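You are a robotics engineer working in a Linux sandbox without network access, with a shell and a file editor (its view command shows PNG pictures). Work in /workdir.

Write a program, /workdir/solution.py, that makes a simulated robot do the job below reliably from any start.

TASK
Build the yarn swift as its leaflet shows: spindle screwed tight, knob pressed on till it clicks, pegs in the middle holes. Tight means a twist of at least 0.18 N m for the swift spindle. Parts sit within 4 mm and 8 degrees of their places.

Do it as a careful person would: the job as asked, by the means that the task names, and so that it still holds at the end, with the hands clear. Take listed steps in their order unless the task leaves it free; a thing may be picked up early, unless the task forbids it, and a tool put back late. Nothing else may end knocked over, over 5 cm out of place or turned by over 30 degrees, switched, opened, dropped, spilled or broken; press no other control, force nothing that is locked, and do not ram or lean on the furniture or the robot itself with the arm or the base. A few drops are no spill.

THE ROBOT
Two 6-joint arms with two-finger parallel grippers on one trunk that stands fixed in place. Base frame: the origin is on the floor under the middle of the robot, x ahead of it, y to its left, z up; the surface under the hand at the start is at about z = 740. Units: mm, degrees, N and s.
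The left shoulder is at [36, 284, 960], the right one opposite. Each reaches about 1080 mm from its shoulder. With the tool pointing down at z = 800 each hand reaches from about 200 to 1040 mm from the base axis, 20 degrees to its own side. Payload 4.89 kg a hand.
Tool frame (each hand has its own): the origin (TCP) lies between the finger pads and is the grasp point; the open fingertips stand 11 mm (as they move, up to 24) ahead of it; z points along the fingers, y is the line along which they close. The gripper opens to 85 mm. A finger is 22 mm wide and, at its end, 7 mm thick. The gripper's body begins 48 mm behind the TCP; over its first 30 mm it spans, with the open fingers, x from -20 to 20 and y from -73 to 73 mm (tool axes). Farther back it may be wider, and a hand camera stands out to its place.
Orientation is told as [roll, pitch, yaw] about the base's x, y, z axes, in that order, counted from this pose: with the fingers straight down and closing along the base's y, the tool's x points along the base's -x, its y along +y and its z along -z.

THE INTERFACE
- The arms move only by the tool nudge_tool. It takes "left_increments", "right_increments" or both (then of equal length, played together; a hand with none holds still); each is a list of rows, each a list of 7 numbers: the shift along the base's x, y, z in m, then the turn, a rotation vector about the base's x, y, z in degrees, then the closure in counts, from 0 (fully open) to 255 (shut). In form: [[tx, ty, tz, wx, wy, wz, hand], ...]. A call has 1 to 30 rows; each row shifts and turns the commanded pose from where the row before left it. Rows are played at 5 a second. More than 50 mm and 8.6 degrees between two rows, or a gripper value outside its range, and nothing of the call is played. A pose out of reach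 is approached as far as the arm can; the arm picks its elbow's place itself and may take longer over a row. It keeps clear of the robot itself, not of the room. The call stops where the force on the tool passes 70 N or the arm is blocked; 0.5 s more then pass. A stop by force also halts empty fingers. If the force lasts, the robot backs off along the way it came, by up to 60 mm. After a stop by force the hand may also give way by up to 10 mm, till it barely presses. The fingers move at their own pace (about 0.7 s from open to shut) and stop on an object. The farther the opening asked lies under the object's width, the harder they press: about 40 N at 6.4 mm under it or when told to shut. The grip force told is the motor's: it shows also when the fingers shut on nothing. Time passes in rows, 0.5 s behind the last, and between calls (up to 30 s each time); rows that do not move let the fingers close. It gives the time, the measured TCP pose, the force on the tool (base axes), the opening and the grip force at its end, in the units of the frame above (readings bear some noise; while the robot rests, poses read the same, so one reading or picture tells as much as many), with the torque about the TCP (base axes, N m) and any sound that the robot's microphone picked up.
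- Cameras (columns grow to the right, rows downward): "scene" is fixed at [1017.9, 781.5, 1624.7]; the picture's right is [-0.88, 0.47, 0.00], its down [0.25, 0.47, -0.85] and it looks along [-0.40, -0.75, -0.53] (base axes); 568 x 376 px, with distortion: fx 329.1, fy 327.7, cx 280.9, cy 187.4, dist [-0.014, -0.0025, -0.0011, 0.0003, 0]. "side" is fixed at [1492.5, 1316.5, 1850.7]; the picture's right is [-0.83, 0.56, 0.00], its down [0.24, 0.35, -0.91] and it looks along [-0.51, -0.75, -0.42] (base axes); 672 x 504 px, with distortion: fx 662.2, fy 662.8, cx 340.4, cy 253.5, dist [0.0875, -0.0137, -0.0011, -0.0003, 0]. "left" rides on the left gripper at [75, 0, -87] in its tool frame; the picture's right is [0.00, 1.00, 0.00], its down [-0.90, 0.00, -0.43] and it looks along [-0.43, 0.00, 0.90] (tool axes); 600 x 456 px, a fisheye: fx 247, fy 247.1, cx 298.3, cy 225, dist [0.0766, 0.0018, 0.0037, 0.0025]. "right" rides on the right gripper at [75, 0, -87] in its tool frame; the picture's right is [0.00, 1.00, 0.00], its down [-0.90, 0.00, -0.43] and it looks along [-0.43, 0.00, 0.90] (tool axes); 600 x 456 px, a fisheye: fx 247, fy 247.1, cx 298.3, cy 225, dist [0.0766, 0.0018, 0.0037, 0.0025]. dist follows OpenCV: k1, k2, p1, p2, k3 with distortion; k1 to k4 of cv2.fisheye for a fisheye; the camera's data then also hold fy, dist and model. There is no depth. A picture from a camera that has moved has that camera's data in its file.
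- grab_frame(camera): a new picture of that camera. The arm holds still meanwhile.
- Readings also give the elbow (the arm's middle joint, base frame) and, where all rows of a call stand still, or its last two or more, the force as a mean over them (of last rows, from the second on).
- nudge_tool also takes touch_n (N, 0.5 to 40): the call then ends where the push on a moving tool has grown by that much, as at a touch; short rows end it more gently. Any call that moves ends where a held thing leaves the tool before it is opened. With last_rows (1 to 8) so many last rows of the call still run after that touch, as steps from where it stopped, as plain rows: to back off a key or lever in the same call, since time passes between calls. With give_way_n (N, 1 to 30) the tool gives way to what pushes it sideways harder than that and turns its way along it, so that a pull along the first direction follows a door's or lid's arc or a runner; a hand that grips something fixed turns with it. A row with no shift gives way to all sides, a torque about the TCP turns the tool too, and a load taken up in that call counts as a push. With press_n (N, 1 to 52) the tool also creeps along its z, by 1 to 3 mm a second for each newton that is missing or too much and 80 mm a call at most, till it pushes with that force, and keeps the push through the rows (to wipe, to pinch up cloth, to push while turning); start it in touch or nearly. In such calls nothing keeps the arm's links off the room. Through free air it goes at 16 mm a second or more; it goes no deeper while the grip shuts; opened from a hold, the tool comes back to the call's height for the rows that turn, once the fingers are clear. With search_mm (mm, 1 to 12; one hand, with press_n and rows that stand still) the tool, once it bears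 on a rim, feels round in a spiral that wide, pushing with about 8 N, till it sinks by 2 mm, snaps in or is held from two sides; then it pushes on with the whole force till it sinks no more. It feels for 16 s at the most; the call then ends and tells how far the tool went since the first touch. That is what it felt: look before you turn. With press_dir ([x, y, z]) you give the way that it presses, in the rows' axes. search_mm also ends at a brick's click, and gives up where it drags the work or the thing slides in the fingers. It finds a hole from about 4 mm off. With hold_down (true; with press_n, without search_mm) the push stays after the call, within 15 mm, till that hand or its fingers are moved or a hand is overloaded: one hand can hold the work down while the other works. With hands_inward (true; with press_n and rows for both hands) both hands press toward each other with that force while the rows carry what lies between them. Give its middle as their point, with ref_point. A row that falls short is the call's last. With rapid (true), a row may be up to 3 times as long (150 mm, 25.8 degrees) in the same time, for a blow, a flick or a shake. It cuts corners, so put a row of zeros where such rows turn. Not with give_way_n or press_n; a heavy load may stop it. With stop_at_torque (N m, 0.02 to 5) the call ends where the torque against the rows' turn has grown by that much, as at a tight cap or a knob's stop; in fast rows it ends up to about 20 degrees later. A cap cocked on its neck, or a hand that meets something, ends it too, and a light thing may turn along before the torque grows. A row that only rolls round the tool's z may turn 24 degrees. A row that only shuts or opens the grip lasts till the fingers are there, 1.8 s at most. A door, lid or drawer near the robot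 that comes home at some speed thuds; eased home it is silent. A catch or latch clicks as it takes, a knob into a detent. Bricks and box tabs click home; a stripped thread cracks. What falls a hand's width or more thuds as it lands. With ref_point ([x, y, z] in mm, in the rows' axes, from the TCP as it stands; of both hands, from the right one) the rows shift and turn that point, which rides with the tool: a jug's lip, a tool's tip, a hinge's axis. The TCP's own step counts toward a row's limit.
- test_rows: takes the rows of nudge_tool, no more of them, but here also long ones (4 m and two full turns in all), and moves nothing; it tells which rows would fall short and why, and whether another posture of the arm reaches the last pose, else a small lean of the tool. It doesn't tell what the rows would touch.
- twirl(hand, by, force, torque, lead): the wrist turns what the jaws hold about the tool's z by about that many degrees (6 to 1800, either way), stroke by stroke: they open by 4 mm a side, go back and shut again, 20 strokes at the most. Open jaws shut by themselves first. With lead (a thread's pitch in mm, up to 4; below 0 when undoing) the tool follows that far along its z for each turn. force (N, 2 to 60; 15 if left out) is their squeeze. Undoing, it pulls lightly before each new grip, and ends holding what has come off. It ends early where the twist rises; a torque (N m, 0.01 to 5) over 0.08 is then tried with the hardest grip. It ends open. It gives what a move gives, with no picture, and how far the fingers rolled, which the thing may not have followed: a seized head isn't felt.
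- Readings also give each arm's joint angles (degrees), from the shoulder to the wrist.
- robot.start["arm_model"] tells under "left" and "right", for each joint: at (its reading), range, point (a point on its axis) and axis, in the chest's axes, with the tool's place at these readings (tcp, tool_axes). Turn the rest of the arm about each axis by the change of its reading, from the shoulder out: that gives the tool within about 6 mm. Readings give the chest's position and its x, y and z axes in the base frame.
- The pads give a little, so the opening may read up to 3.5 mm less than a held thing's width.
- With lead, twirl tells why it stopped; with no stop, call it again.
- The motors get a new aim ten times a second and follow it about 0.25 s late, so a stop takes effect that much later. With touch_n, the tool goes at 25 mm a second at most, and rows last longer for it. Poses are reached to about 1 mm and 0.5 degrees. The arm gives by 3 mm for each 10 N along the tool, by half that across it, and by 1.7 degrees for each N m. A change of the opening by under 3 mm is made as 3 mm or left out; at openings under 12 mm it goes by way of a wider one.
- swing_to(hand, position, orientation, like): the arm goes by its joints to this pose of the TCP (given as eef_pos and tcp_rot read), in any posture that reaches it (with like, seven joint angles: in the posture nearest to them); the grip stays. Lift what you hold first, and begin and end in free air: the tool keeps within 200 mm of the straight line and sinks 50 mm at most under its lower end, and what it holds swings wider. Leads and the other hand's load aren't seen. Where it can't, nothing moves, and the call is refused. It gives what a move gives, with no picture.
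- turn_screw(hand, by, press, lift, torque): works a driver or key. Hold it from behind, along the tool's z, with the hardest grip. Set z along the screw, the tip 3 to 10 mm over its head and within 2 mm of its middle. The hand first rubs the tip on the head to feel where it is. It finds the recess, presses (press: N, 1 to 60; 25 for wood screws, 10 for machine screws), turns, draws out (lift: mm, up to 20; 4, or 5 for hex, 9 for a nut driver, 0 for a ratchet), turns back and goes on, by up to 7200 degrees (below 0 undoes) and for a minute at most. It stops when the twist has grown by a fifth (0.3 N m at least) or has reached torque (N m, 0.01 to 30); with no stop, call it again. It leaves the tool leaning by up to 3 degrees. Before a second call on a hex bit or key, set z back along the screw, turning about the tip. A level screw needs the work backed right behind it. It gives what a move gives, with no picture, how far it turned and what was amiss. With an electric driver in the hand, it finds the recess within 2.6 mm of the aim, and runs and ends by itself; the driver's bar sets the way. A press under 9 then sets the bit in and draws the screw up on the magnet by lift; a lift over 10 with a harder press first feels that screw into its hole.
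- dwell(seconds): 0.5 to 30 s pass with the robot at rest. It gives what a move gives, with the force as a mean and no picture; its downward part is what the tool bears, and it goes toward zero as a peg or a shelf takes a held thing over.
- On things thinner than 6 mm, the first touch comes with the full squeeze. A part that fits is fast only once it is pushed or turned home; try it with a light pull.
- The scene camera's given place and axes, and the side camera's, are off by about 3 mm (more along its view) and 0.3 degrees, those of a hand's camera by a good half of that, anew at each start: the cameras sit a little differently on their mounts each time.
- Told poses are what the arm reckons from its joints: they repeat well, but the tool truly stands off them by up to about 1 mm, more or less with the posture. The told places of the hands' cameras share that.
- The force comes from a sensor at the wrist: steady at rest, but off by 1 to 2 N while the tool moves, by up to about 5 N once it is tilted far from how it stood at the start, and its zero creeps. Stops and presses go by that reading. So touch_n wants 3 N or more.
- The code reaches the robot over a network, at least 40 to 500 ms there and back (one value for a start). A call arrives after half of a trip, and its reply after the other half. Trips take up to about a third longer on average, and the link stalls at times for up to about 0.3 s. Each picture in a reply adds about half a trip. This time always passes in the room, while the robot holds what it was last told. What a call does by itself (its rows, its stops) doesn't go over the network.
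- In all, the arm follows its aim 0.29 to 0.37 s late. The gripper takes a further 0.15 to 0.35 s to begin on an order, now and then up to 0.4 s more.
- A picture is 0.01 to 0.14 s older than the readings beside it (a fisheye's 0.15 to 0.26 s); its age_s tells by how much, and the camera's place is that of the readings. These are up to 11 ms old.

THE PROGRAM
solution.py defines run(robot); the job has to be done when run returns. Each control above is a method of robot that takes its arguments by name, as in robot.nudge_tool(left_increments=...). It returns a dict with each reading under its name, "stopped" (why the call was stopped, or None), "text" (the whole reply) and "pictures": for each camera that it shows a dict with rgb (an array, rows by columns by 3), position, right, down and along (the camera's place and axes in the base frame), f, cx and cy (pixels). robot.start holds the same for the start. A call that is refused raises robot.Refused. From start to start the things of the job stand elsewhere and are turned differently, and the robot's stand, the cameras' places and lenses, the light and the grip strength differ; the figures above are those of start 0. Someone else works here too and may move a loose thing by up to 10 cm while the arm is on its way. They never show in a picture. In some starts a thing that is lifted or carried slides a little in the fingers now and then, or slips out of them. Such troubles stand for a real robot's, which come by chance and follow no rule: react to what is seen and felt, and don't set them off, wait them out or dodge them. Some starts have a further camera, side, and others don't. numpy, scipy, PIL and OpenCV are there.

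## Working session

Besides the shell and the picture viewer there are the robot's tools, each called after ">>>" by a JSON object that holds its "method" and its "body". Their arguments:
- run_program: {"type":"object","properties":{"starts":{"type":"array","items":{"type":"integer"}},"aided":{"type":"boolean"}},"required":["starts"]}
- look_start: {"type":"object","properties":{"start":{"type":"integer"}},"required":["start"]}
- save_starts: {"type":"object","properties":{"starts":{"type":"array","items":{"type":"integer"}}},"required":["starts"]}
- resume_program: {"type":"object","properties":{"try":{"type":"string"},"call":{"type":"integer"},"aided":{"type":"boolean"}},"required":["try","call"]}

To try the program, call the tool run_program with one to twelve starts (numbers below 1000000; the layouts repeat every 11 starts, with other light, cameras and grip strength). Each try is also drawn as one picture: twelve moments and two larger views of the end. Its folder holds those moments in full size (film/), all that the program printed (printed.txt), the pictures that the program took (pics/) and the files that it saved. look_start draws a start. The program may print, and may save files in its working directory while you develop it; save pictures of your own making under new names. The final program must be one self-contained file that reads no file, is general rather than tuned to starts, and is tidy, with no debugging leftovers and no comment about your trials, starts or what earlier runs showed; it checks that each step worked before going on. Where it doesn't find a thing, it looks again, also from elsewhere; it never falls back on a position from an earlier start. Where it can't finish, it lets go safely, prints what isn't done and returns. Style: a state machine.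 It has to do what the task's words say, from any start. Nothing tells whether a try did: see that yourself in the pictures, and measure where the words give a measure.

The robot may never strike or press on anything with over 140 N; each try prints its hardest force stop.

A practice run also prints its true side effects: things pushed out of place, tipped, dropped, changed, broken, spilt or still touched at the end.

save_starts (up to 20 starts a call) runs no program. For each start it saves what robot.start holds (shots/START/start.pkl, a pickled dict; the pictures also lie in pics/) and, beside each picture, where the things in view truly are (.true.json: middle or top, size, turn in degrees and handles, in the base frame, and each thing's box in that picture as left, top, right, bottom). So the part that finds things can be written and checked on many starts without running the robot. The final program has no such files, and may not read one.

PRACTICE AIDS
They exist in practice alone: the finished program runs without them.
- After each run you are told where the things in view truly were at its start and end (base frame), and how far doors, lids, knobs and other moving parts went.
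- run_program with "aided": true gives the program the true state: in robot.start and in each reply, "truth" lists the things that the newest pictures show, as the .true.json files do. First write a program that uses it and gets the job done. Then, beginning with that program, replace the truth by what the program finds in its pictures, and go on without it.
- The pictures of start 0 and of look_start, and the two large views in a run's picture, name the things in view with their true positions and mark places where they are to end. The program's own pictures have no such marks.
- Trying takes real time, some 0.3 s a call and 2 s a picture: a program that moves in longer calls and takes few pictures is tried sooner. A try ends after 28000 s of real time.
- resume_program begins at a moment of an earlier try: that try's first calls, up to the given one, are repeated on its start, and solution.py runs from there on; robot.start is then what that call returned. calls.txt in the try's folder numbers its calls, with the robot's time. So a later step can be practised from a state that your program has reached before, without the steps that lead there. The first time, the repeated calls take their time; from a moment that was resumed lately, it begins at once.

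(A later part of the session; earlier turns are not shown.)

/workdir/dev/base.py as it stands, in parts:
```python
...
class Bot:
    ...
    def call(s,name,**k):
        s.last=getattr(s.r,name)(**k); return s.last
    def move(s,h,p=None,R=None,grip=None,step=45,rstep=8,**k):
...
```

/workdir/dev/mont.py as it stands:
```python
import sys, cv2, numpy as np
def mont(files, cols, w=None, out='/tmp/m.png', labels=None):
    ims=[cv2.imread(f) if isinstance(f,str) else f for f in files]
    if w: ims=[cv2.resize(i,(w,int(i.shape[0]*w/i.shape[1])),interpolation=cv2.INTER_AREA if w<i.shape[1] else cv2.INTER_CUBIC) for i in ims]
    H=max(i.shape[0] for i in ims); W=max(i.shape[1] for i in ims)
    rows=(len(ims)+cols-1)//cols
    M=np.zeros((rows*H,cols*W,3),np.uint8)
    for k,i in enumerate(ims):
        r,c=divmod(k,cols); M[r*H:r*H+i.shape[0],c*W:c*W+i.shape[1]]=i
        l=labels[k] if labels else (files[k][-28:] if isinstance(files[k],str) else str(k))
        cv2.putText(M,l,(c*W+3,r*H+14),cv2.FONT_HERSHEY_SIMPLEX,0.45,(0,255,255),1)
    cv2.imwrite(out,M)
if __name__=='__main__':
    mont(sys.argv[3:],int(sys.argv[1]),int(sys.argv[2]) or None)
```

```bash
cd /workdir/runs/004_start0; cut -c1-250 printed.txt; python3 ../../dev/mont.py 4 450 g{0,50,100,140,170,200,225,255}.png cal0{0,2,4,9}.png
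```

```text
to [800, 60, 850] 7.6 [800.2, 60.9, 850.8] [-0.1, -0.2, 0.2] [-0.4, 0.2, -0.1] [-0.04, -0.06, 0.0] 85.3 0.0 None
to [800, 60, 850] 9.4 [799.3, 59.0, 848.7] [0.1, 0.3, -0.3] [0.0, 0.5, 0.0] [-0.07, 0.01, 0.01] 85.3 0.1 None
to [800, 60, 850] 10.4 [799.6, 60.1, 850.0] [-0.1, -0.1, 0.2] [-0.2, 0.0, -0.3] [0.0, -0.02, -0.01] 85.3 0.0 None
to [800, 60, 850] 11.4 [799.6, 60.0, 850.1] [-0.1, -0.2, 0.2] [0.1, 0.1, 0.0] [-0.02, 0.02, 0.0] 85.3 0.1 None
dwell 13.1 [799.6, 60.0, 850.1] [-0.1, -0.1, 0.2] [0.0, -0.1, -0.4] [0.02, 0.0, 0.0] 85.3 0.1 None
dx 0 14.1 [799.6, 60.0, 850.1] [-0.1, -0.2, 0.2] [0.0, 0.1, -0.3] [-0.01, 0.01, -0.01] 85.3 0.1 None
dx 0 15.1 [799.6, 60.0, 850.1] [-0.1, -0.2, 0.2] [-0.1, 0.3, -0.4] [-0.04, -0.02, 0.0] 85.3 0.0 None
dx 0.2 16.1 [800.8, 60.6, 850.2] [-0.1, -0.1, 0.2] [-0.2, 0.1, -0.3] [-0.01, -0.03, 0.0] 85.3 0.0 None
dx 0.2 17.1 [800.7, 60.4, 850.3] [-0.1, -0.2, 0.2] [-0.1, 0.0, -0.5] [0.01, -0.02, 0.0] 85.3 0.1 None
dx 0.2 18.1 [800.7, 60.4, 850.3] [-0.1, -0.2, 0.2] [-0.2, -0.1, -0.3] [0.02, -0.03, 0.0] 85.3 0.1 None
dx 0.2 19.2 [800.7, 60.4, 850.3] [-0.1, -0.2, 0.2] [0.0, 0.1, -0.2] [0.0, 0.01, 0.0] 85.3 0.0 None
dx -0.2 20.2 [800.7, 60.4, 850.3] [-0.1, -0.2, 0.2] [-0.4, 0.1, -0.3] [-0.01, -0.06, 0.0] 85.3 0.0 None
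dx -0.2 21.2 [800.7, 60.4, 850.3] [-0.1, -0.2, 0.2] [-0.2, 0.4, -0.2] [-0.05, -0.04, 0.0] 85.3 0.1 None
dx -0.2 22.2 [800.7, 60.4, 850.3] [-0.1, -0.2, 0.2] [0.0, 0.3, 0.0] [-0.04, 0.0, 0.0] 85.3 0.0 None
dx -0.2 23.1 [800.7, 60.4, 850.3] [-0.1, -0.2, 0.2] [-0.2, 0.2, -0.3] [-0.03, -0.03, 0.0] 85.3 0.0 None
dx 0.5 24.2 [800.7, 60.4, 850.3] [-0.1, -0.2, 0.2] [-0.2, 0.0, -0.1] [0.0, -0.03, 0.0] 85.3 0.1 None
dx 0.5 25.1 [801.2, 60.2, 850.5] [-0.1, -0.2, 0.2] [-0.4, 0.1, -0.2] [-0.02, -0.06, -0.01] 85.3 0.1 None
dx -0.5 26.1 [800.7, 60.4, 850.3] [-0.1, -0.2, 0.2] [-0.3, 0.3, 0.1] [-0.04, -0.04, 0.0] 85.3 0.1 None
dx -0.5 27.1 [800.7, 60.3, 850.4] [-0.1, -0.2, 0.2] [-0.3, 0.1, 0.0] [-0.01, -0.03, 0.0] 85.3 0.0 None
dx 1 28.2 [800.7, 60.4, 850.4] [-0.1, -0.2, 0.2] [-0.1, 0.5, 0.1] [-0.06, -0.01, 0.0] 85.3 0.1 None
dx -1 29.2 [800.7, 60.3, 850.4] [-0.1, -0.2, 0.2] [-0.1, 0.2, 0.1] [-0.02, -0.01, 0.0] 85.3 0.0 None
to [600, 60, 820] 32.4 [599.5, 60.4, 821.2] [0.4, 0.1, -90.5] [0.6, 0.2, -0.1] [-0.01, 0.07, 0.01] 85.3 0.1 None
to [600, 60, 820] 33.4 [600.9, 60.1, 819.0] [-0.2, 0.3, -89.8] [0.1, 0.6, 0.3] [-0.09, 0.02, 0.0] 85.3 0.0 None
to [600, 60, 820] 34.4 [599.5, 59.6, 820.0] [-0.4, -0.1, -89.8] [0.3, 0.3, 0.2] [-0.04, 0.04, 0.01] 85.3 0.0 None
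to [600, 60, 820] 35.4 [599.8, 60.5, 819.8] [0.4, 0.0, -90.4] [0.0, -0.1, -0.2] [0.01, 0.0, 0.0] 85.3 0.1 None
dwell 37.1 [599.8, 60.4, 819.8] [0.4, 0.0, -90.3] [0.0, 0.0, -0.2] [0.01, 0.0, 0.0] 85.3 0.0 None
dx 0 38.1 [599.8, 60.4, 819.8] [0.4, 0.0, -90.3] [0.1, 0.0, 0.2] [0.0, 0.01, 0.0] 85.3 0.0 None
dx 0 39.1 [599.8, 60.4, 819.8] [0.4, 0.0, -90.4] [0.1, 0.1, -0.1] [-0.01, 0.01, 0.01] 85.3 0.0 None
dx 0.2 40.1 [599.8, 60.4, 819.8] [0.4, 0.0, -90.3] [0.3, 0.2, -0.1] [-0.04, 0.05, 0.0] 85.3 0.0 None
dx 0.2 41.0 [600.6, 59.7, 819.8] [0.4, 0.1, -90.3] [0.1, 0.3, -0.2] [-0.05, 0.01, 0.0] 85.3 0.0 None
dx 0.2 42.1 [600.6, 59.7, 819.8] [0.4, 0.0, -90.3] [0.2, 0.2, -0.1] [-0.05, 0.03, 0.0] 85.3 0.1 None
dx 0.2 43.1 [600.6, 59.7, 819.8] [0.4, 0.0, -90.3] [0.2, 0.2, -0.1] [-0.04, 0.03, 0.01] 85.3 0.0 None
dx -0.2 44.1 [600.6, 59.7, 819.8] [0.4, 0.0, -90.3] [0.0, 0.2, 0.0] [-0.04, 0.0, 0.01] 85.3 0.1 None
dx -0.2 45.1 [600.6, 59.7, 819.8] [0.4, 0.0, -90.3] [0.1, 0.5, 0.1] [-0.08, 0.02, 0.0] 85.3 0.1 None
dx -0.2 46.1 [600.6, 59.7, 819.8] [0.4, 0.0, -90.3] [0.1, 0.6, 0.0] [-0.09, 0.01, 0.0] 85.3 0.1 None
dx -0.2 47.1 [599.7, 60.3, 819.9] [0.4, 0.0, -90.3] [0.2, 0.2, -0.3] [-0.04, 0.02, 0.01] 85.3 0.0 None
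dx 0.5 48.1 [600.5, 60.0, 820.0] [0.4, 0.0, -90.3] [0.0, 0.1, 0.0] [-0.03, -0.01, -0.01] 85.3 0.1 None
dx 0.5 49.0 [600.5, 60.0, 820.0] [0.4, 0.0, -90.3] [0.0, 0.0, 0.0] [-0.01, 0.0, 0.0] 85.3 0.1 None
dx -0.5 50.1 [600.6, 60.0, 820.0] [0.4, 0.0, -90.3] [0.0, -0.1, -0.1] [0.01, 0.0, 0.0] 85.3 0.1 None
dx -0.5 51.0 [599.7, 60.3, 819.7] [0.4, 0.0, -90.3] [-0.4, 0.0, 0.0] [-0.01, -0.04, 0.0] 85.3 0.0 None
dx 1 52.0 [600.8, 59.9, 820.2] [0.4, 0.1, -90.3] [-0.1, 0.1, 0.1] [-0.02, -0.01, 0.01] 85.3 0.1 None
dx -1 53.0 [600.0, 60.4, 819.9] [0.4, 0.0, -90.3] [-0.1, 0.1, 0.3] [-0.02, -0.01, 0.0] 85.3 0.1 None
to [420, 40, 830] 57.0 [420.9, 38.9, 830.2] [-0.2, -0.4, 30.3] [0.4, 0.2, 0.1] [-0.01, 0.05, 0.0] 85.3 0.0 None
to [420, 40, 830] 58.1 [420.4, 40.5, 829.1] [0.0, 0.4, 29.7] [0.3, -0.1, 0.0] [0.01, 0.03, 0.0] 85.3 0.1 None
to [420, 40, 830] 59.1 [420.1, 39.6, 830.4] [0.2, -0.1, 30.2] [0.0, 0.3, 0.0] [-0.03, 0.01, 0.0] 85.3 0.1 None
to [420, 40, 830] 60.1 [418.9, 40.3, 830.5] [-0.4, 0.1, 29.7] [-0.2, 0.3, -0.2] [-0.04, -0.02, 0.0] 85.3 0.1 None
dwell 61.8 [420.2, 40.5, 830.3] [-0.3, 0.0, 29.8] [-0.2, 0.5, 0.0] [-0.07, -0.04, 0.0] 85.3 0.0 None
dx 0 62.8 [420.2, 40.5, 830.3] [-0.3, 0.0, 29.8] [-0.2, 0.2, -0.1] [-0.03, -0.04, 0.0] 85.3 0.1 None
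dx 0 63.8 [420.2, 40.5, 830.3] [-0.3, 0.0, 29.8] [0.1, 0.1, 0.0] [-0.02, 0.01, 0.0] 85.3 0.1 None
dx 0.2 64.8 [420.2, 40.5, 830.3] [-0.3, 0.0, 29.8] [-0.3, 0.0, 0.1] [0.0, -0.04, 0.0] 85.3 0.1 None
dx 0.2 65.8 [420.2, 40.5, 830.4] [-0.3, 0.0, 29.8] [-0.4, 0.0, -0.1] [0.0, -0.06, 0.0] 85.3 0.0 None
dx 0.2 66.8 [420.2, 40.5, 830.4] [-0.3, 0.0, 29.8] [-0.2, 0.1, -0.3] [-0.01, -0.03, 0.0] 85.3 0.0 None
dx 0.2 67.8 [420.2, 40.5, 830.3] [-0.3, 0.0, 29.8] [-0.1, 0.1, -0.1] [-0.01, -0.02, 0.0] 85.3 0.1 None
dx -0.2 68.8 [420.2, 40.5, 830.3] [-0.3, 0.0, 29.8] [-0.3, 0.0, 0.0] [0.0, -0.05, 0.0] 85.3 0.0 None
dx -0.2 69.8 [420.2, 40.5, 830.3] [-0.3, 0.0, 29.8] [-0.3, 0.0, 0.1] [0.0, -0.04, 0.0] 85.3 0.0 None
dx -0.2 70.8 [420.2, 40.5, 830.3] [-0.3, 0.0, 29.8] [-0.4, 0.1, 0.0] [0.0, -0.05, 0.01] 85.3 0.0 None
dx -0.2 71.8 [420.2, 40.5, 830.4] [-0.3, 0.0, 29.8] [-0.3, 0.4, -0.2] [-0.05, -0.04, 0.01] 85.3 0.1 None
dx 0.5 72.8 [420.2, 40.5, 830.3] [-0.3, 0.0, 29.8] [-0.2, 0.2, -0.2] [-0.02, -0.03, 0.0] 85.3 0.2 None
dx 0.5 73.8 [420.2, 40.5, 830.3] [-0.3, 0.0, 29.8] [-0.5, -0.1, 0.0] [0.01, -0.07, 0.0] 85.3 0.1 None
dx -0.5 74.8 [420.2, 40.5, 830.3] [-0.3, 0.0, 29.8] [-0.2, -0.1, 0.0] [0.01, -0.03, 0.0] 85.3 0.1 None
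dx -0.5 75.8 [420.2, 40.5, 830.3] [-0.3, 0.0, 29.8] [0.0, 0.0, 0.2] [0.01, -0.01, 0.0] 85.3 0.1 None
dx 1 76.8 [420.2, 40.5, 830.3] [-0.3, 0.0, 29.8] [-0.3, 0.3, -0.1] [-0.04, -0.04, 0.0] 85.3 0.1 None
dx -1 77.8 [420.2, 40.5, 830.3] [-0.3, 0.0, 29.8] [-0.1, 0.0, 0.0] [-0.01, -0.01, 0.0] 85.3 0.0 None
grip 0 81.9 [429.8, 49.8, 772.1] [0.0, 0.2, 0.2] [-0.1, 0.2, 0.5] [-0.04, -0.01, 0.01] 85.3 0.0 None
touch 87.7 [430.0, 49.5, 751.1] [0.0, 0.2, 0.2] [-0.5, 0.6, 1.6] [-0.07, -0.07, 0.02] 85.3 0.1 stopped in row 24 (left hand): the force on the tool changed by as much as was asked; the commanded pose now lies on the row's line, as far along as the to
dwell 88.9 [430.0, 49.5, 751.2] [0.0, 0.2, 0.2] [-0.1, 0.8, 1.5] [-0.1, -0.01, 0.01] 85.3 0.3 None
grip 50 91.9 [430.3, 50.5, 771.5] [0.1, -0.4, 0.2] [0.2, 0.5, -0.1] [-0.08, 0.04, -0.01] 68.5 0.1 None
touch 96.3 [430.5, 50.4, 757.0] [0.1, -0.4, 0.2] [0.1, 0.4, 1.1] [-0.05, 0.0, 0.02] 68.5 0.0 stopped in row 17 (left hand): the force on the tool changed by as much as was asked; the commanded pose now lies on the row's line, as far along as the tool
dwell 97.5 [430.5, 50.4, 757.0] [0.1, -0.4, 0.2] [0.0, 0.5, 1.1] [-0.07, 0.0, 0.02] 68.5 0.1 None
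grip 100 100.6 [429.1, 49.9, 771.9] [0.3, 0.0, -0.3] [0.0, 0.2, -0.4] [-0.03, 0.0, -0.01] 52.5 0.1 None
touch 104.3 [429.4, 50.0, 761.0] [0.3, 0.0, -0.3] [-0.1, 0.2, 1.1] [-0.02, -0.03, 0.01] 52.5 0.0 stopped in row 13 (left hand): the force on the tool changed by as much as was asked; the commanded pose now lies on the row's line, as far along as the 
dwell 105.5 [429.4, 49.9, 761.1] [0.3, 0.0, -0.3] [-0.2, 0.3, 0.8] [-0.04, -0.04, 0.01] 52.5 0.0 None
grip 140 108.5 [429.8, 49.8, 771.7] [-0.3, 0.2, 0.1] [0.0, 0.4, 0.1] [-0.06, -0.01, 0.0] 38.4 0.0 None
touch 112.0 [429.9, 49.9, 763.0] [-0.2, 0.2, 0.1] [0.1, 0.5, 0.9] [-0.06, 0.01, 0.01] 38.4 0.1 stopped in row 12 (left hand): the force on the tool changed by as much as was asked; the commanded pose now lies on the row's line, as far along as the to
dwell 113.2 [429.9, 49.9, 763.0] [-0.3, 0.2, 0.1] [0.1, 0.5, 0.9] [-0.05, 0.02, 0.02] 38.4 0.4 None
grip 170 116.2 [430.1, 50.1, 772.3] [0.2, 0.0, 0.1] [0.0, 0.3, -0.5] [-0.04, -0.01, -0.01] 28.3 0.1 None
touch 119.2 [430.0, 50.1, 763.9] [0.2, 0.0, 0.1] [0.1, 0.4, 0.5] [-0.06, -0.01, 0.01] 28.3 0.1 stopped in row 10 (left hand): the force on the tool changed by as much as was asked; the commanded pose now lies on the row's line, as far along as the to
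dwell 120.5 [430.1, 50.1, 763.9] [0.2, 0.0, 0.1] [0.1, 0.0, 0.4] [0.0, 0.0, 0.02] 28.3 0.2 None
grip 200 123.6 [430.2, 50.0, 772.2] [0.2, 0.0, 0.1] [0.2, 0.3, -0.2] [-0.04, 0.03, -0.01] 18.5 0.1 None
touch 126.7 [430.5, 49.8, 764.5] [0.2, 0.0, 0.1] [0.2, 0.1, 1.1] [-0.01, 0.03, 0.02] 18.5 0.0 stopped in row 10 (left hand): the force on the tool changed by as much as was asked; the commanded pose now lies on the row's line, as far along as the too
dwell 127.9 [430.5, 49.8, 764.5] [0.2, 0.0, 0.1] [0.1, -0.1, 0.7] [0.02, 0.01, 0.01] 18.5 0.1 None
grip 225 130.9 [430.1, 50.1, 771.8] [-0.4, -0.1, -0.3] [0.3, 0.1, -0.6] [-0.02, 0.04, 0.0] 10.5 0.0 None
touch 133.9 [429.7, 50.2, 764.6] [-0.4, -0.1, -0.3] [0.0, 0.3, 0.5] [-0.05, -0.01, 0.01] 10.5 0.0 stopped in row 10 (left hand): the force on the tool changed by as much as was asked; the commanded pose now lies on the row's line, as far along as the
dwell 135.1 [429.7, 50.2, 764.6] [-0.4, -0.1, -0.3] [0.2, 0.3, 0.4] [-0.04, 0.03, 0.01] 10.5 0.2 None
grip 255 138.2 [429.9, 49.8, 771.7] [0.1, 0.1, 0.1] [-0.2, 0.5, -0.2] [-0.07, -0.04, -0.01] 0.0 28.5 None
touch 141.2 [430.1, 49.9, 764.1] [0.1, 0.0, 0.1] [-0.3, 0.4, 1.1] [-0.04, -0.01, 0.0] 0.0 28.5 stopped in row 10 (left hand): the force on the tool changed by as much as was asked; the commanded pose now lies on the row's line, as far along as the to
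dwell 142.4 [430.2, 49.9, 764.1] [0.1, 0.1, 0.1] [-0.3, 0.5, 0.7] [-0.07, -0.04, 0.0] 0.0 28.7 None
t: 142.4
left_eef_pos: [430.2, 49.9, 764.1]
left_tcp_rot: [0.1, 0.1, 0.1]
left_force: [-0.3, 0.5, 0.7]
left_mean force: [-0.15, 0.45, 0.62]
left_moment: [-0.07, -0.04, 0.0]
left_finger_gap: 0.0
left_gripper_force: 28.7
left_joint angles: [30.2, 27.5, 0.0, 120.1, 147.4, 90.1, 30.3]
left_elbow: [226.3, 315.0, 1336.9]
right_eef_pos: [449.5, -619.6, 1199.7]
right_tcp_rot: [0.0, 0.0, 0.0]
right_force: [-0.4, -0.4, -0.4]
right_mean force: [-0.32, -0.3, -0.31]
right_moment: [0.06, -0.03, 0.01]
right_finger_gap: 85.3
right_gripper_force: 0.0
right_joint angles: [-44.9, -9.5, 0.0, 90.3, 80.8, 90.0, -44.9]
right_elbow: [14.8, -366.0, 1379.0]
chest position: [0.1, 0.1, 960.1]
chest axes: [[1.0, 0.0, 0.0], [0.0, 1.0, 0.0], [0.0, 0.0, 1.0]]
{'stopped': None, 'text': 'left hand would fall short: row 1 (row 1: joint 3 at its end (1 is at the shoulder); short by 131.0 mm and 0.0 degrees; no clear posture reaches the last pose from here)', 'left hand would fall short': 'row 1 (row 1: joint 
```

View /tmp/m.png

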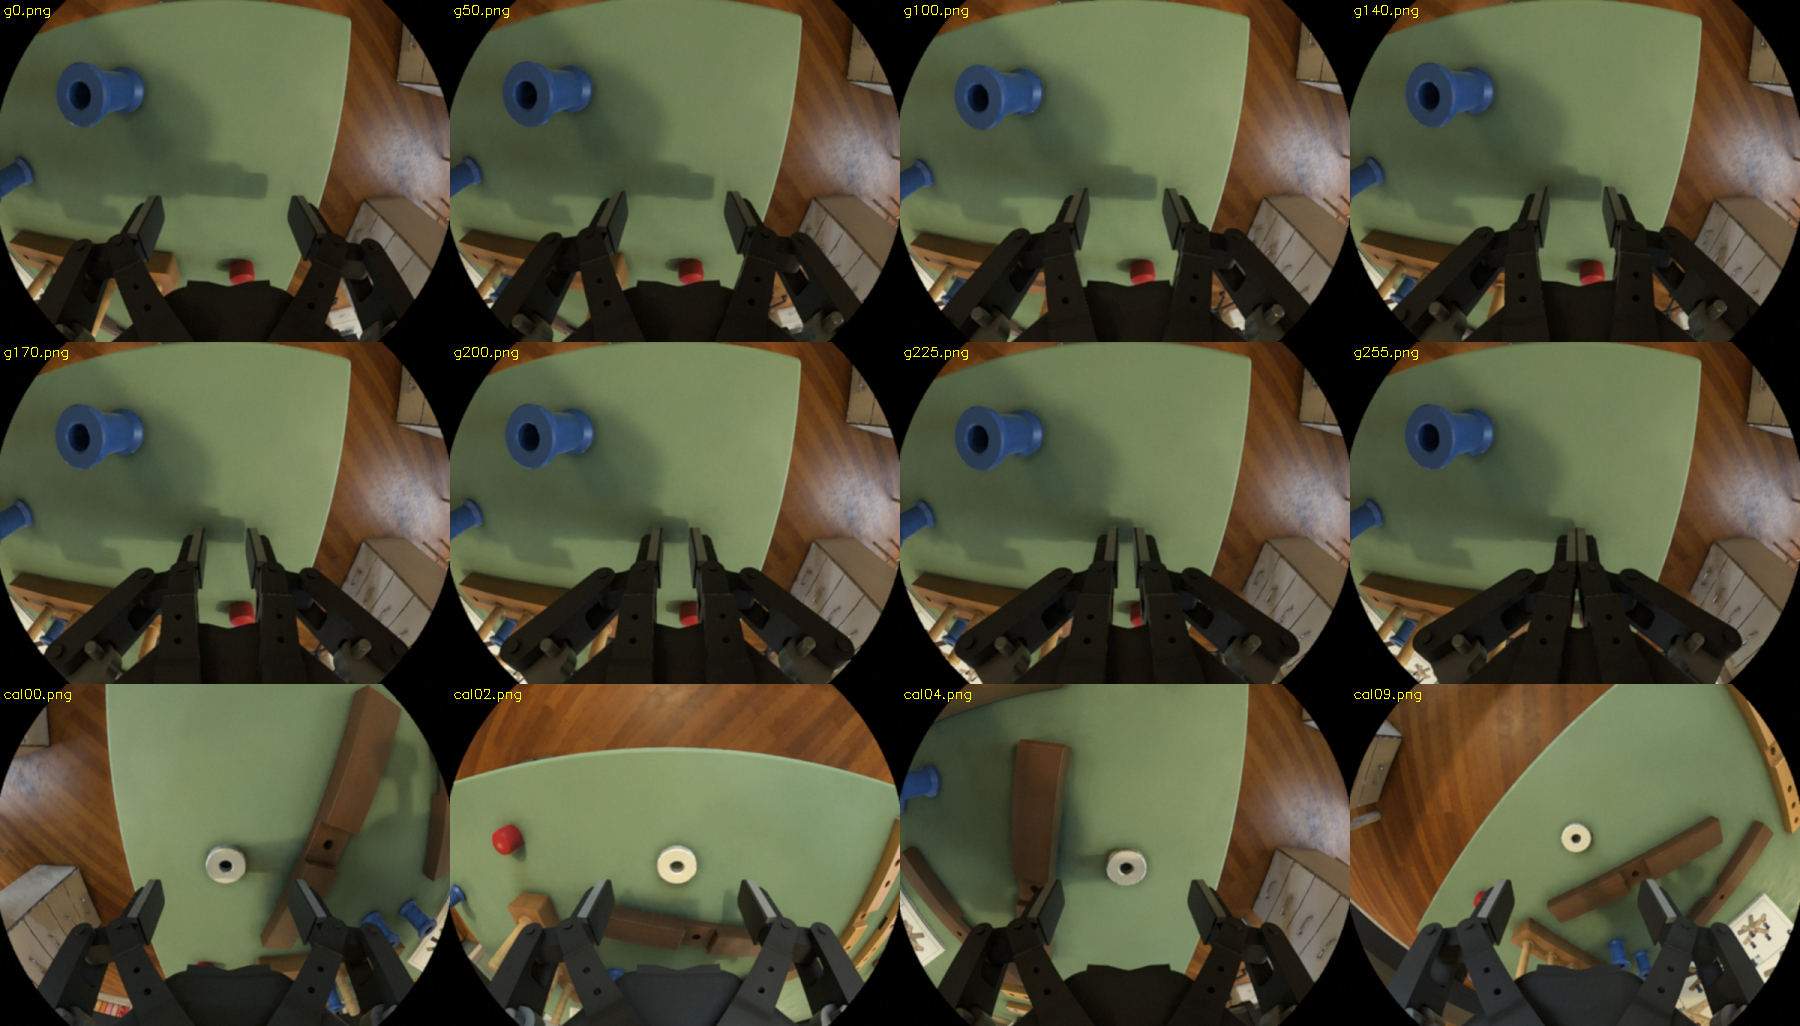

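```bash
cd /workdir; grep -m1 '^touch' runs/004_start0/printed.txt; cat dev/base.py > solution.py; cat >> solution.py <<'E'
def run(robot):
    b=Bot(robot); h='left'
    b.move('right',[684,-338,1150]); b.move('right',[450,-620,1200])
    c=np.array(robot.start['left_eef_pos'],float)
    def go(d,n=1,w=(0,0,0),extra=0,**k):
        nonlocal c
        d=np.array(d,float); c=c+d
        o=b.call('nudge_tool',left_increments=[[*(float(x) for x in d/1000/n),*(x/n for x in w),0]]*n+[[0,0,0,0,0,0,0]]*extra,**k)
        print(d,n,w,list(k),'err',np.round(np.array(o[h+'_eef_pos'])-c,1),o[h+'_tcp_rot'],o[h+'_joint angles'])
    go(np.array([650,60,880])-c,8)
    for i in range(12): go([0.3,0,0])
    for i in range(12): go([-0.3,0,0])
    for i in range(8): go([0,0.3,0])
    for i in range(8): go([0,-0.3,0])
    for i in range(6): go([0,0,-2])
    for i in range(3): go([0,0,5]); go([0,0,-5])
    for i in range(3): go([0,0,20]); go([0,0,-20])
    for i in range(3): go([0,0,10],10); go([0,0,-10],10)
    for i in range(3): go([0,0,10],10,touch_n=5); go([0,0,-10],10,touch_n=5)
    for i in range(3): go([0,0,10],1,extra=4); go([0,0,-10],1,extra=4)
    for i in range(3): go([0.3,0,10]); go([0.3,0,-10])
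    for i in range(3): go([0.3,0,10],10,touch_n=5); go([0.3,0,-10],10,touch_n=5)
    for i in range(8): go([0,0,0],w=(0,0,0.2))
    for i in range(6): go([0,0,0],w=(0.2,0,0))
E
```

```text
touch 87.7 [430.0, 49.5, 751.1] [0.0, 0.2, 0.2] [-0.5, 0.6, 1.6] [-0.07, -0.07, 0.02] 85.3 0.1 stopped in row 24 (left hand): the force on the tool changed by as much as was asked; the commanded pose now lies on the row's line, as far along as the tool got
```

>>> {"method": "run_program", "body": {"starts": [0]}}

```text
start 0: the program ran to its end; ended at 147 s after 105 calls; force stops 0; side effects: none; picture: runs/005_start0/film.png
truly, at the start (base frame, mm): lower swift foot middle [703.0, -40.0, 750.0], turned 167.0 degrees; upper swift foot middle [779.0, -172.0, 750.0], turned 23.0 degrees; bearing washer middle [681.0, 42.0, 744.0], turned 103.0 degrees; swift arm middle [948.0, -43.0, 748.0], turned -89.0 degrees; swift arm middle [1050.0, -77.0, 748.0], turned -89.0 degrees; swift peg middle [524.0, -20.0, 788.0], turned -179.0 degrees; yarn roller middle [597.0, -144.0, 762.0], turned -145.0 degrees; swift peg middle [525.0, -65.0, 788.0], turned -179.0 degrees; yarn roller middle [607.0, -209.0, 762.0], turned -23.0 degrees; swift peg middle [525.0, -110.0, 788.0], turned -179.0 degrees; yarn roller middle [354.0, -18.0, 762.0], turned -67.0 degrees; swift peg middle [526.0, -155.0, 788.0], turned -179.0 degrees; yarn roller middle [413.0, -154.0, 762.0], turned -66.0 degrees; swift spindle middle [403.0, -243.0, 755.0], turned -25.0 degrees; swift knob middle [523.0, 67.0, 750.0], turned 121.0 degrees; yarn swift leaflet middle [668.0, -400.0, 873.0], turned -172.0 degrees
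truly, at the end (base frame, mm): lower swift foot middle [703.0, -40.0, 750.0], turned 167.0 degrees; upper swift foot middle [779.0, -172.0, 750.0], turned 23.0 degrees; bearing washer middle [681.0, 42.0, 744.0], turned 103.0 degrees; swift arm middle [948.0, -43.0, 748.0], turned -89.0 degrees; swift arm middle [1050.0, -77.0, 748.0], turned -89.0 degrees; swift peg middle [524.0, -20.0, 788.0], turned -179.0 degrees; yarn roller middle [597.0, -144.0, 762.0], turned -145.0 degrees; swift peg middle [525.0, -65.0, 788.0], turned -179.0 degrees; yarn roller middle [607.0, -209.0, 762.0], turned -23.0 degrees; swift peg middle [525.0, -110.0, 788.0], turned -179.0 degrees; yarn roller middle [354.0, -18.0, 762.0], turned -67.0 degrees; swift peg middle [526.0, -155.0, 788.0], turned -179.0 degrees; yarn roller middle [413.0, -154.0, 762.0], turned -66.0 degrees; swift spindle middle [403.0, -243.0, 755.0], turned -25.0 degrees; swift knob middle [523.0, 67.0, 750.0], turned 121.0 degrees; peg block middle [525.0, -115.0, 753.0], turned -179.0 degrees
) [] err [ 0.2  0.1 -0.4] [-0.2, -0.2, -0.3] [20.1, 34.0, 0.0, 85.6, 119.7, 89.9, 19.8]
[  0.3   0.  -10. ] 1 (0, 0, 0) [] err [-0.1  0.1 -0.3] [-0.1, -0.1, -0.3] [20.1, 34.7, 0.0, 86.0, 120.8, 89.9, 19.9]
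[ 0.3  0.  10. ] 10 (0, 0, 0) ['touch_n'] err [-0.5 -0.1 -0.6] [-0.2, -0.1, -0.3] [20.1, 34.0, 0.0, 85.5, 119.7, 89.9, 19.9]
[  0.3   0.  -10. ] 10 (0, 0, 0) ['touch_n'] err [-0.9 -0.4 -0.9] [-0.1, -0.1, -0.3] [20.1, 34.7, 0.0, 86.1, 120.9, 89.9, 19.9]
[ 0.3  0.  10. ] 10 (0, 0, 0) ['touch_n'] err [-1.1  0.   0. ] [-0.1, -0.1, -0.3] [20.2, 34.0, 0.0, 85.5, 119.7, 89.9, 19.9]
[  0.3   0.  -10. ] 10 (0, 0, 0) ['touch_n'] err [-1.5 -0.4  0. ] [-0.1, -0.1, -0.3] [20.2, 34.7, 0.0, 86.0, 120.8, 89.9, 19.9]
[ 0.3  0.  10. ] 10 (0, 0, 0) ['touch_n'] err [-1.6 -0.5 -0.2] [-0.1, -0.1, -0.3] [20.2, 34.0, 0.0, 85.5, 119.7, 89.9, 19.9]
[  0.3   0.  -10. ] 10 (0, 0, 0) ['touch_n'] err [-2.1 -0.4 -0.3] [-0.1, -0.1, -0.3] [20.2, 34.7, 0.0, 86.0, 120.9, 89.9, 19.9]
[0. 0. 0.] 1 (0, 0, 0.2) [] err [-2.  -0.4 -0.2] [-0.1, -0.1, -0.3] [20.2, 34.7, 0.0, 86.0, 120.9, 89.9, 19.9]
[0. 0. 0.] 1 (0, 0, 0.2) [] err [-2.  -0.4 -0.2] [-0.1, -0.1, 0.2] [20.2, 34.7, 0.0, 86.0, 120.9, 89.9, 20.4]
[0. 0. 0.] 1 (0, 0, 0.2) [] err [-2.  -0.4 -0.2] [-0.1, -0.1, 0.2] [20.2, 34.7, 0.0, 86.0, 120.9, 89.9, 20.4]
[0. 0. 0.] 1 (0, 0, 0.2) [] err [-2.  -0.4 -0.3] [-0.1, -0.1, 0.7] [20.2, 34.7, 0.0, 86.0, 120.9, 89.9, 20.9]
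[0. 0. 0.] 1 (0, 0, 0.2) [] err [-2.  -0.4 -0.3] [-0.1, -0.1, 0.7] [20.2, 34.7, 0.0, 86.0, 120.9, 89.9, 20.9]
[0. 0. 0.] 1 (0, 0, 0.2) [] err [-2.  -0.4 -0.2] [-0.2, -0.1, 0.7] [20.2, 34.7, 0.0, 86.0, 120.9, 89.9, 20.9]
[0. 0. 0.] 1 (0, 0, 0.2) [] err [-1.5  0.3 -0.3] [-0.2, -0.1, 1.2] [20.1, 34.7, 0.0, 86.0, 120.9, 89.9, 21.3]
[0. 0. 0.] 1 (0, 0, 0.2) [] err [-1.6  0.3 -0.3] [-0.2, -0.1, 1.2] [20.1, 34.6, 0.0, 86.0, 120.9, 89.9, 21.3]
[0. 0. 0.] 1 (0.2, 0, 0) [] err [-1.6  0.3 -0.2] [-0.2, -0.1, 1.2] [20.1, 34.6, 0.0, 86.0, 120.9, 89.9, 21.3]
[0. 0. 0.] 1 (0.2, 0, 0) [] err [-1.6  0.2 -0.2] [0.3, -0.4, 1.2] [20.3, 34.7, 0.0, 86.0, 120.9, 90.4, 21.5]
[0. 0. 0.] 1 (0.2, 0, 0) [] err [-1.6  0.2 -0.3] [0.3, -0.4, 1.2] [20.3, 34.7, 0.0, 86.0, 120.9, 90.4, 21.5]
[0. 0. 0.] 1 (0.2, 0, 0) [] err [-1.4  0.1  0. ] [0.5, 0.0, 1.2] [20.3, 34.9, 0.0, 85.5, 120.2, 90.5, 21.5]
[0. 0. 0.] 1 (0.2, 0, 0) [] err [-1.5  0.  -0.2] [1.0, -0.2, 1.2] [20.5, 34.9, 0.0, 85.5, 120.2, 91.0, 21.7]
[0. 0. 0.] 1 (0.2, 0, 0) [] err [-1.6  0.  -0.2] [1.0, -0.2, 1.2] [20.5, 34.9, 0.0, 85.5, 120.2, 91.0, 21.7]
```

```bash
cd /workdir/runs/005_start0; cut -c1-250 printed.txt | head -90
```

```text
[  36.6 -125.5 -204.5] 8 (0, 0, 0) [] err [-0.2  0.2 -0.4] [-0.1, -0.1, -0.3] [20.2, 33.7, 0.0, 85.7, 119.5, 90.0, 19.9]
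[0.3 0.  0. ] 1 (0, 0, 0) [] err [ 0.4 -0.3 -0.6] [-0.1, -0.1, -0.3] [20.2, 33.7, 0.0, 85.6, 119.5, 89.9, 19.9]
[0.3 0.  0. ] 1 (0, 0, 0) [] err [ 0.  -0.3 -0.6] [-0.1, -0.1, -0.3] [20.2, 33.7, 0.0, 85.6, 119.5, 89.9, 19.9]
[0.3 0.  0. ] 1 (0, 0, 0) [] err [-0.3 -0.3 -0.6] [-0.1, -0.1, -0.3] [20.2, 33.7, 0.0, 85.6, 119.5, 89.9, 19.9]
[0.3 0.  0. ] 1 (0, 0, 0) [] err [-0.5 -0.3 -0.6] [-0.1, -0.1, -0.3] [20.2, 33.7, 0.0, 85.6, 119.5, 89.9, 19.9]
[0.3 0.  0. ] 1 (0, 0, 0) [] err [ 0.3  0.  -0.3] [-0.1, -0.1, -0.3] [20.1, 33.9, 0.0, 85.4, 119.4, 89.9, 19.8]
[0.3 0.  0. ] 1 (0, 0, 0) [] err [-0.1  0.  -0.2] [-0.1, -0.1, -0.3] [20.1, 33.9, 0.0, 85.4, 119.4, 89.9, 19.8]
[0.3 0.  0. ] 1 (0, 0, 0) [] err [-0.4  0.  -0.2] [-0.1, -0.1, -0.3] [20.1, 33.9, 0.0, 85.4, 119.4, 89.9, 19.8]
[0.3 0.  0. ] 1 (0, 0, 0) [] err [-0.7  0.  -0.2] [-0.1, -0.1, -0.3] [20.1, 33.9, 0.0, 85.4, 119.4, 89.9, 19.8]
[0.3 0.  0. ] 1 (0, 0, 0) [] err [ 0.  -0.3 -0.5] [-0.1, -0.1, -0.3] [20.1, 34.0, 0.0, 85.2, 119.3, 89.9, 19.8]
[0.3 0.  0. ] 1 (0, 0, 0) [] err [-0.3 -0.3 -0.4] [-0.1, -0.1, -0.3] [20.1, 34.0, 0.0, 85.2, 119.4, 89.9, 19.8]
[0.3 0.  0. ] 1 (0, 0, 0) [] err [-0.1  0.5 -0.5] [-0.2, -0.1, -0.3] [20.0, 34.0, 0.0, 85.2, 119.4, 89.9, 19.8]
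[0.3 0.  0. ] 1 (0, 0, 0) [] err [-0.4  0.5 -0.5] [-0.1, -0.1, -0.3] [20.0, 34.0, 0.0, 85.2, 119.4, 89.9, 19.8]
[-0.3  0.   0. ] 1 (0, 0, 0) [] err [-0.1  0.5 -0.5] [-0.1, -0.1, -0.3] [20.0, 34.0, 0.0, 85.2, 119.4, 89.9, 19.8]
[-0.3  0.   0. ] 1 (0, 0, 0) [] err [ 0.2  0.5 -0.5] [-0.1, -0.1, -0.3] [20.0, 34.0, 0.0, 85.2, 119.4, 89.9, 19.8]
[-0.3  0.   0. ] 1 (0, 0, 0) [] err [ 0.2  0.  -0.4] [-0.2, -0.1, -0.3] [20.1, 34.0, 0.0, 85.2, 119.4, 89.9, 19.8]
[-0.3  0.   0. ] 1 (0, 0, 0) [] err [ 0.4 -0.2 -0.5] [-0.1, -0.1, -0.3] [20.1, 34.0, 0.0, 85.2, 119.4, 89.9, 19.8]
[-0.3  0.   0. ] 1 (0, 0, 0) [] err [-0.3  0.2 -0.4] [-0.2, -0.2, -0.3] [20.1, 33.8, 0.0, 85.4, 119.5, 89.9, 19.8]
[-0.3  0.   0. ] 1 (0, 0, 0) [] err [ 0.   0.2 -0.5] [-0.1, -0.1, -0.3] [20.1, 33.9, 0.0, 85.4, 119.4, 89.9, 19.8]
[-0.3  0.   0. ] 1 (0, 0, 0) [] err [ 0.3  0.2 -0.5] [-0.1, -0.1, -0.3] [20.1, 33.9, 0.0, 85.4, 119.4, 89.9, 19.8]
[-0.3  0.   0. ] 1 (0, 0, 0) [] err [ 0.6  0.2 -0.5] [-0.1, -0.1, -0.3] [20.1, 33.9, 0.0, 85.4, 119.4, 89.9, 19.8]
[-0.3  0.   0. ] 1 (0, 0, 0) [] err [ 0.   0.5 -0.4] [-0.2, -0.2, -0.3] [20.1, 33.7, 0.0, 85.6, 119.5, 89.9, 19.8]
[-0.3  0.   0. ] 1 (0, 0, 0) [] err [ 0.3  0.5 -0.5] [-0.1, -0.1, -0.3] [20.1, 33.7, 0.0, 85.6, 119.5, 89.9, 19.8]
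[-0.3  0.   0. ] 1 (0, 0, 0) [] err [ 0.  -0.4 -0.3] [-0.1, -0.1, -0.3] [20.2, 33.7, 0.0, 85.6, 119.5, 89.9, 19.9]
[-0.3  0.   0. ] 1 (0, 0, 0) [] err [-0.5 -0.1 -0.4] [-0.2, -0.2, -0.3] [20.2, 33.6, 0.0, 85.8, 119.6, 89.9, 19.9]
[0.  0.3 0. ] 1 (0, 0, 0) [] err [-0.4 -0.4 -0.4] [-0.1, -0.1, -0.3] [20.2, 33.6, 0.0, 85.8, 119.6, 89.9, 19.9]
[0.  0.3 0. ] 1 (0, 0, 0) [] err [-0.1  0.4 -0.5] [-0.2, -0.1, -0.3] [20.1, 33.6, 0.0, 85.8, 119.6, 89.9, 19.8]
[0.  0.3 0. ] 1 (0, 0, 0) [] err [-0.1  0.  -0.5] [-0.1, -0.1, -0.3] [20.1, 33.6, 0.0, 85.8, 119.6, 89.9, 19.8]
[0.  0.3 0. ] 1 (0, 0, 0) [] err [-0.1 -0.3 -0.5] [-0.1, -0.1, -0.3] [20.1, 33.6, 0.0, 85.8, 119.6, 89.9, 19.8]
[0.  0.3 0. ] 1 (0, 0, 0) [] err [-0.1 -0.6 -0.5] [-0.1, -0.1, -0.3] [20.1, 33.6, 0.0, 85.8, 119.6, 89.9, 19.8]
[0.  0.3 0. ] 1 (0, 0, 0) [] err [ 0.5  0.  -0.4] [-0.2, -0.1, -0.3] [20.0, 33.6, 0.0, 85.8, 119.6, 89.9, 19.7]
[0.  0.3 0. ] 1 (0, 0, 0) [] err [ 0.5 -0.3 -0.3] [-0.1, -0.1, -0.3] [20.0, 33.6, 0.0, 85.8, 119.6, 89.9, 19.7]
[0.  0.3 0. ] 1 (0, 0, 0) [] err [-0.3 -0.2 -0.3] [-0.2, -0.2, -0.3] [20.0, 33.5, 0.0, 86.0, 119.7, 89.9, 19.7]
[ 0.  -0.3  0. ] 1 (0, 0, 0) [] err [-0.3  0.  -0.4] [-0.1, -0.1, -0.3] [20.0, 33.5, 0.0, 86.0, 119.7, 89.9, 19.7]
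[ 0.  -0.3  0. ] 1 (0, 0, 0) [] err [-0.3  0.3 -0.4] [-0.1, -0.1, -0.3] [20.0, 33.5, 0.0, 86.0, 119.7, 89.9, 19.7]
[ 0.  -0.3  0. ] 1 (0, 0, 0) [] err [ 0.4  0.2 -0.4] [-0.1, -0.1, -0.3] [20.0, 33.6, 0.0, 85.8, 119.6, 89.9, 19.7]
[ 0.  -0.3  0. ] 1 (0, 0, 0) [] err [-0.3 -0.6 -0.4] [-0.1, -0.1, -0.3] [20.1, 33.6, 0.0, 85.8, 119.6, 89.9, 19.8]
[ 0.  -0.3  0. ] 1 (0, 0, 0) [] err [-0.3 -0.2 -0.4] [-0.1, -0.1, -0.3] [20.1, 33.6, 0.0, 85.8, 119.6, 89.9, 19.8]
[ 0.  -0.3  0. ] 1 (0, 0, 0) [] err [-0.3  0.1 -0.4] [-0.1, -0.1, -0.3] [20.1, 33.6, 0.0, 85.8, 119.6, 89.9, 19.8]
[ 0.  -0.3  0. ] 1 (0, 0, 0) [] err [-0.3  0.4 -0.4] [-0.1, -0.1, -0.3] [20.1, 33.6, 0.0, 85.8, 119.6, 89.9, 19.8]
[ 0.  -0.3  0. ] 1 (0, 0, 0) [] err [-0.6 -0.2 -0.4] [-0.1, -0.1, -0.3] [20.2, 33.6, 0.0, 85.8, 119.6, 89.9, 19.9]
[ 0.  0. -2.] 1 (0, 0, 0) [] err [-0.6  0.  -0.6] [-0.1, -0.1, -0.3] [20.2, 33.8, 0.0, 85.9, 119.9, 89.9, 19.9]
[ 0.  0. -2.] 1 (0, 0, 0) [] err [-0.8  0.1 -0.5] [-0.1, -0.1, -0.3] [20.2, 33.9, 0.0, 86.0, 120.1, 89.9, 19.9]
[ 0.  0. -2.] 1 (0, 0, 0) [] err [-0.9  0.  -0.7] [-0.1, -0.1, -0.3] [20.2, 34.0, 0.0, 86.1, 120.3, 89.9, 19.9]
[ 0.  0. -2.] 1 (0, 0, 0) [] err [-0.6 -0.2 -0.6] [-0.1, -0.1, -0.3] [20.2, 34.2, 0.0, 86.2, 120.6, 89.9, 19.9]
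[ 0.  0. -2.] 1 (0, 0, 0) [] err [-0.7  0.  -0.4] [-0.1, -0.1, -0.3] [20.2, 34.3, 0.0, 86.4, 120.8, 89.9, 19.9]
[ 0.  0. -2.] 1 (0, 0, 0) [] err [-0.5 -0.1 -0.9] [-0.1, -0.1, -0.3] [20.2, 34.5, 0.0, 86.5, 121.1, 89.9, 19.9]
[0. 0. 5.] 1 (0, 0, 0) [] err [-0.8 -0.1 -0.5] [-0.2, -0.2, -0.3] [20.2, 34.1, 0.0, 86.2, 120.5, 89.9, 19.9]
[ 0.  0. -5.] 1 (0, 0, 0) [] err [-0.6  0.   0.1] [-0.1, -0.1, -0.3] [20.2, 34.4, 0.0, 86.4, 121.0, 89.9, 19.9]
[0. 0. 5.] 1 (0, 0, 0) [] err [ 0.2 -0.5 -0.7] [-0.2, -0.2, -0.3] [20.2, 34.2, 0.0, 86.0, 120.4, 89.9, 19.9]
[ 0.  0. -5.] 1 (0, 0, 0) [] err [-0.6 -0.3  0.1] [-0.1, -0.1, -0.3] [20.2, 34.4, 0.0, 86.4, 121.0, 89.9, 19.9]
[0. 0. 5.] 1 (0, 0, 0) [] err [-0.3 -0.4 -0.3] [-0.2, -0.2, -0.3] [20.2, 34.1, 0.0, 86.2, 120.5, 89.9, 19.9]
[ 0.  0. -5.] 1 (0, 0, 0) [] err [-0.5 -0.1 -0.6] [-0.1, -0.1, -0.3] [20.2, 34.5, 0.0, 86.4, 121.0, 89.9, 19.9]
[ 0.  0. 20.] 1 (0, 0, 0) [] err [-0.4  0.  -0.1] [-0.2, -0.2, -0.3] [20.2, 33.1, 0.0, 85.4, 118.7, 89.9, 19.9]
[  0.   0. -20.] 1 (0, 0, 0) [] err [-0.6 -0.2 -0.6] [-0.1, -0.1, -0.3] [20.2, 34.5, 0.0, 86.4, 121.0, 89.9, 19.9]
[ 0.  0. 20.] 1 (0, 0, 0) [] err [-0.7 -0.2 -0.2] [-0.2, -0.2, -0.3] [20.2, 33.1, 0.0, 85.4, 118.7, 89.9, 19.9]
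[  0.   0. -20.] 1 (0, 0, 0) [] err [-0.5 -0.2 -0.4] [-0.1, -0.1, -0.3] [20.2, 34.5, 0.0, 86.4, 121.0, 89.9, 19.9]
[ 0.  0. 20.] 1 (0, 0, 0) [] err [-0.3 -0.5 -0.3] [-0.2, -0.2, -0.3] [20.2, 33.1, 0.0, 85.3, 118.7, 89.9, 19.9]
[  0.   0. -20.] 1 (0, 0, 0) [] err [-0.4 -0.4 -0.5] [-0.1, -0.1, -0.3] [20.2, 34.5, 0.0, 86.3, 121.0, 89.9, 19.9]
[ 0.  0. 10.] 10 (0, 0, 0) [] err [-0.2 -0.3  0.1] [-0.2, -0.1, -0.3] [20.2, 33.8, 0.0, 85.8, 119.8, 89.9, 19.9]
[  0.   0. -10.] 10 (0, 0, 0) [] err [-0.3 -0.2 -0.3] [-0.1, -0.1, -0.3] [20.2, 34.5, 0.0, 86.3, 121.0, 89.9, 19.9]
[ 0.  0. 10.] 10 (0, 0, 0) [] err [0.  0.3 0.2] [-0.2, -0.1, -0.3] [20.1, 33.8, 0.0, 85.9, 119.8, 89.9, 19.9]
[  0.   0. -10.] 10 (0, 0, 0) [] err [-0.2  0.4 -0.1] [-0.1, -0.1, -0.3] [20.2, 34.4, 0.0, 86.4, 121.0, 89.9, 19.9]
[ 0.  0. 10.] 10 (0, 0, 0) [] err [-0.2  0.2 -0.4] [-0.2, -0.1, -0.3] [20.2, 33.8, 0.0, 85.9, 119.8, 89.9, 19.9]
[  0.   0. -10.] 10 (0, 0, 0) [] err [-0.2  0.1 -0.2] [-0.1, -0.1, -0.3] [20.2, 34.4, 0.0, 86.4, 121.0, 89.9, 19.9]
[ 0.  0. 10.] 10 (0, 0, 0) ['touch_n'] err [-0.3  0.  -0.3] [-0.1, -0.1, -0.3] [20.2, 33.8, 0.0, 85.9, 119.8, 89.9, 19.9]
[  0.   0. -10.] 10 (0, 0, 0) ['touch_n'] err [-0.3 -0.1 -0.1] [-0.1, -0.1, -0.3] [20.2, 34.5, 0.0, 86.4, 121.0, 89.9, 19.9]
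[ 0.  0. 10.] 10 (0, 0, 0) ['touch_n'] err [-0.5 -0.2 -0.3] [-0.2, -0.2, -0.3] [20.2, 33.8, 0.0, 85.9, 119.9, 89.9, 19.9]
[  0.   0. -10.] 10 (0, 0, 0) ['touch_n'] err [-0.7 -0.1 -0.3] [-0.1, -0.1, -0.3] [20.2, 34.4, 0.0, 86.4, 121.0, 89.9, 19.9]
[ 0.  0. 10.] 10 (0, 0, 0) ['touch_n'] err [ 0.1 -0.2 -0.4] [-0.1, -0.1, -0.3] [20.2, 33.8, 0.0, 85.8, 119.8, 89.9, 19.9]
[  0.   0. -10.] 10 (0, 0, 0) ['touch_n'] err [ 0.1 -0.2 -0.5] [-0.1, -0.1, -0.3] [20.2, 34.5, 0.0, 86.3, 121.0, 89.9, 19.9]
[ 0.  0. 10.] 1 (0, 0, 0) [] err [ 0.1 -0.1 -0.3] [-0.1, -0.1, -0.3] [20.2, 33.8, 0.0, 85.8, 119.8, 89.9, 19.9]
[  0.   0. -10.] 1 (0, 0, 0) [] err [ 0.  -0.1 -0.7] [-0.1, -0.1, -0.3] [20.2, 34.5, 0.0, 86.4, 121.1, 89.9, 19.9]
[ 0.  0. 10.] 1 (0, 0, 0) [] err [-0.1 -0.2 -0.6] [-0.1, -0.1, -0.3] [20.2, 33.8, 0.0, 85.8, 119.8, 89.9, 19.9]
[  0.   0. -10.] 1 (0, 0, 0) [] err [-0.1  0.  -0.4] [-0.1, -0.1, -0.3] [20.2, 34.5, 0.0, 86.4, 121.0, 89.9, 19.9]
[ 0.  0. 10.] 1 (0, 0, 0) [] err [-0.1 -0.1  0. ] [-0.1, -0.1, -0.3] [20.2, 33.8, 0.0, 85.8, 119.8, 89.9, 19.9]
[  0.   0. -10.] 1 (0, 0, 0) [] err [ 0.1 -0.5 -0.5] [-0.1, -0.1, -0.3] [20.2, 34.5, 0.0, 86.3, 121.0, 89.9, 19.9]
[ 0.3  0.  10. ] 1 (0, 0, 0) [] err [-0.3 -0.3 -0.1] [-0.2, -0.2, -0.3] [20.2, 33.8, 0.0, 85.8, 119.8, 89.9, 19.9]
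[  0.3   0.  -10. ] 1 (0, 0, 0) [] err [ 0.   0.8 -0.5] [-0.1, -0.1, -0.3] [20.1, 34.5, 0.0, 86.3, 121.0, 89.9, 19.8]
[ 0.3  0.  10. ] 1 (0, 0, 0) [] err [ 0.1  0.5 -0.3] [-0.1, -0.1, -0.3] [20.1, 33.9, 0.0, 85.7, 119.8, 89.9, 19.8]
[  0.3   0.  -10. ] 1 (0, 0, 0) [] err [-0.3  0.5 -0.1] [-0.1, -0.1, -0.3] [20.1, 34.5, 0.0, 86.2, 120.9, 89.9, 19.8]
[ 0.3  0.  10. ] 1 (0, 0, 0) [] err [ 0.2  0.1 -0.4] [-0.2, -0.2, -0.3] [20.1, 34.0, 0.0, 85.6, 119.7, 89.9, 19.8]
[  0.3   0.  -10. ] 1 (0, 0, 0) [] err [-0.1  0.1 -0.3] [-0.1, -0.1, -0.3] [20.1, 34.7, 0.0, 86.0, 120.8, 89.9, 19.9]
[ 0.3  0.  10. ] 10 (0, 0, 0) ['touch_n'] err [-0.5 -0.1 -0.6] [-0.2, -0.1, -0.3] [20.1, 34.0, 0.0, 85.5, 119.7, 89.9, 19.9]
[  0.3   0.  -10. ] 10 (0, 0, 0) ['touch_n'] err [-0.9 -0.4 -0.9] [-0.1, -0.1, -0.3] [20.1, 34.7, 0.0, 86.1, 120.9, 89.9, 19.9]
[ 0.3  0.  10. ] 10 (0, 0, 0) ['touch_n'] err [-1.1  0.   0. ] [-0.1, -0.1, -0.3] [20.2, 34.0, 0.0, 85.5, 119.7, 89.9, 19.9]
[  0.3   0.  -10. ] 10 (0, 0, 0) ['touch_n'] err [-1.5 -0.4  0. ] [-0.1, -0.1, -0.3] [20.2, 34.7, 0.0, 86.0, 120.8, 89.9, 19.9]
[ 0.3  0.  10. ] 10 (0, 0, 0) ['touch_n'] err [-1.6 -0.5 -0.2] [-0.1, -0.1, -0.3] [20.2, 34.0, 0.0, 85.5, 119.7, 89.9, 19.9]
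[  0.3   0.  -10. ] 10 (0, 0, 0) ['touch_n'] err [-2.1 -0.4 -0.3] [-0.1, -0.1, -0.3] [20.2, 34.7, 0.0, 86.0, 120.9, 89.9, 19.9]
[0. 0. 0.] 1 (0, 0, 0.2) [] err [-2.  -0.4 -0.2] [-0.1, -0.1, -0.3] [20.2, 34.7, 0.0, 86.0, 120.9, 89.9, 19.9]
```

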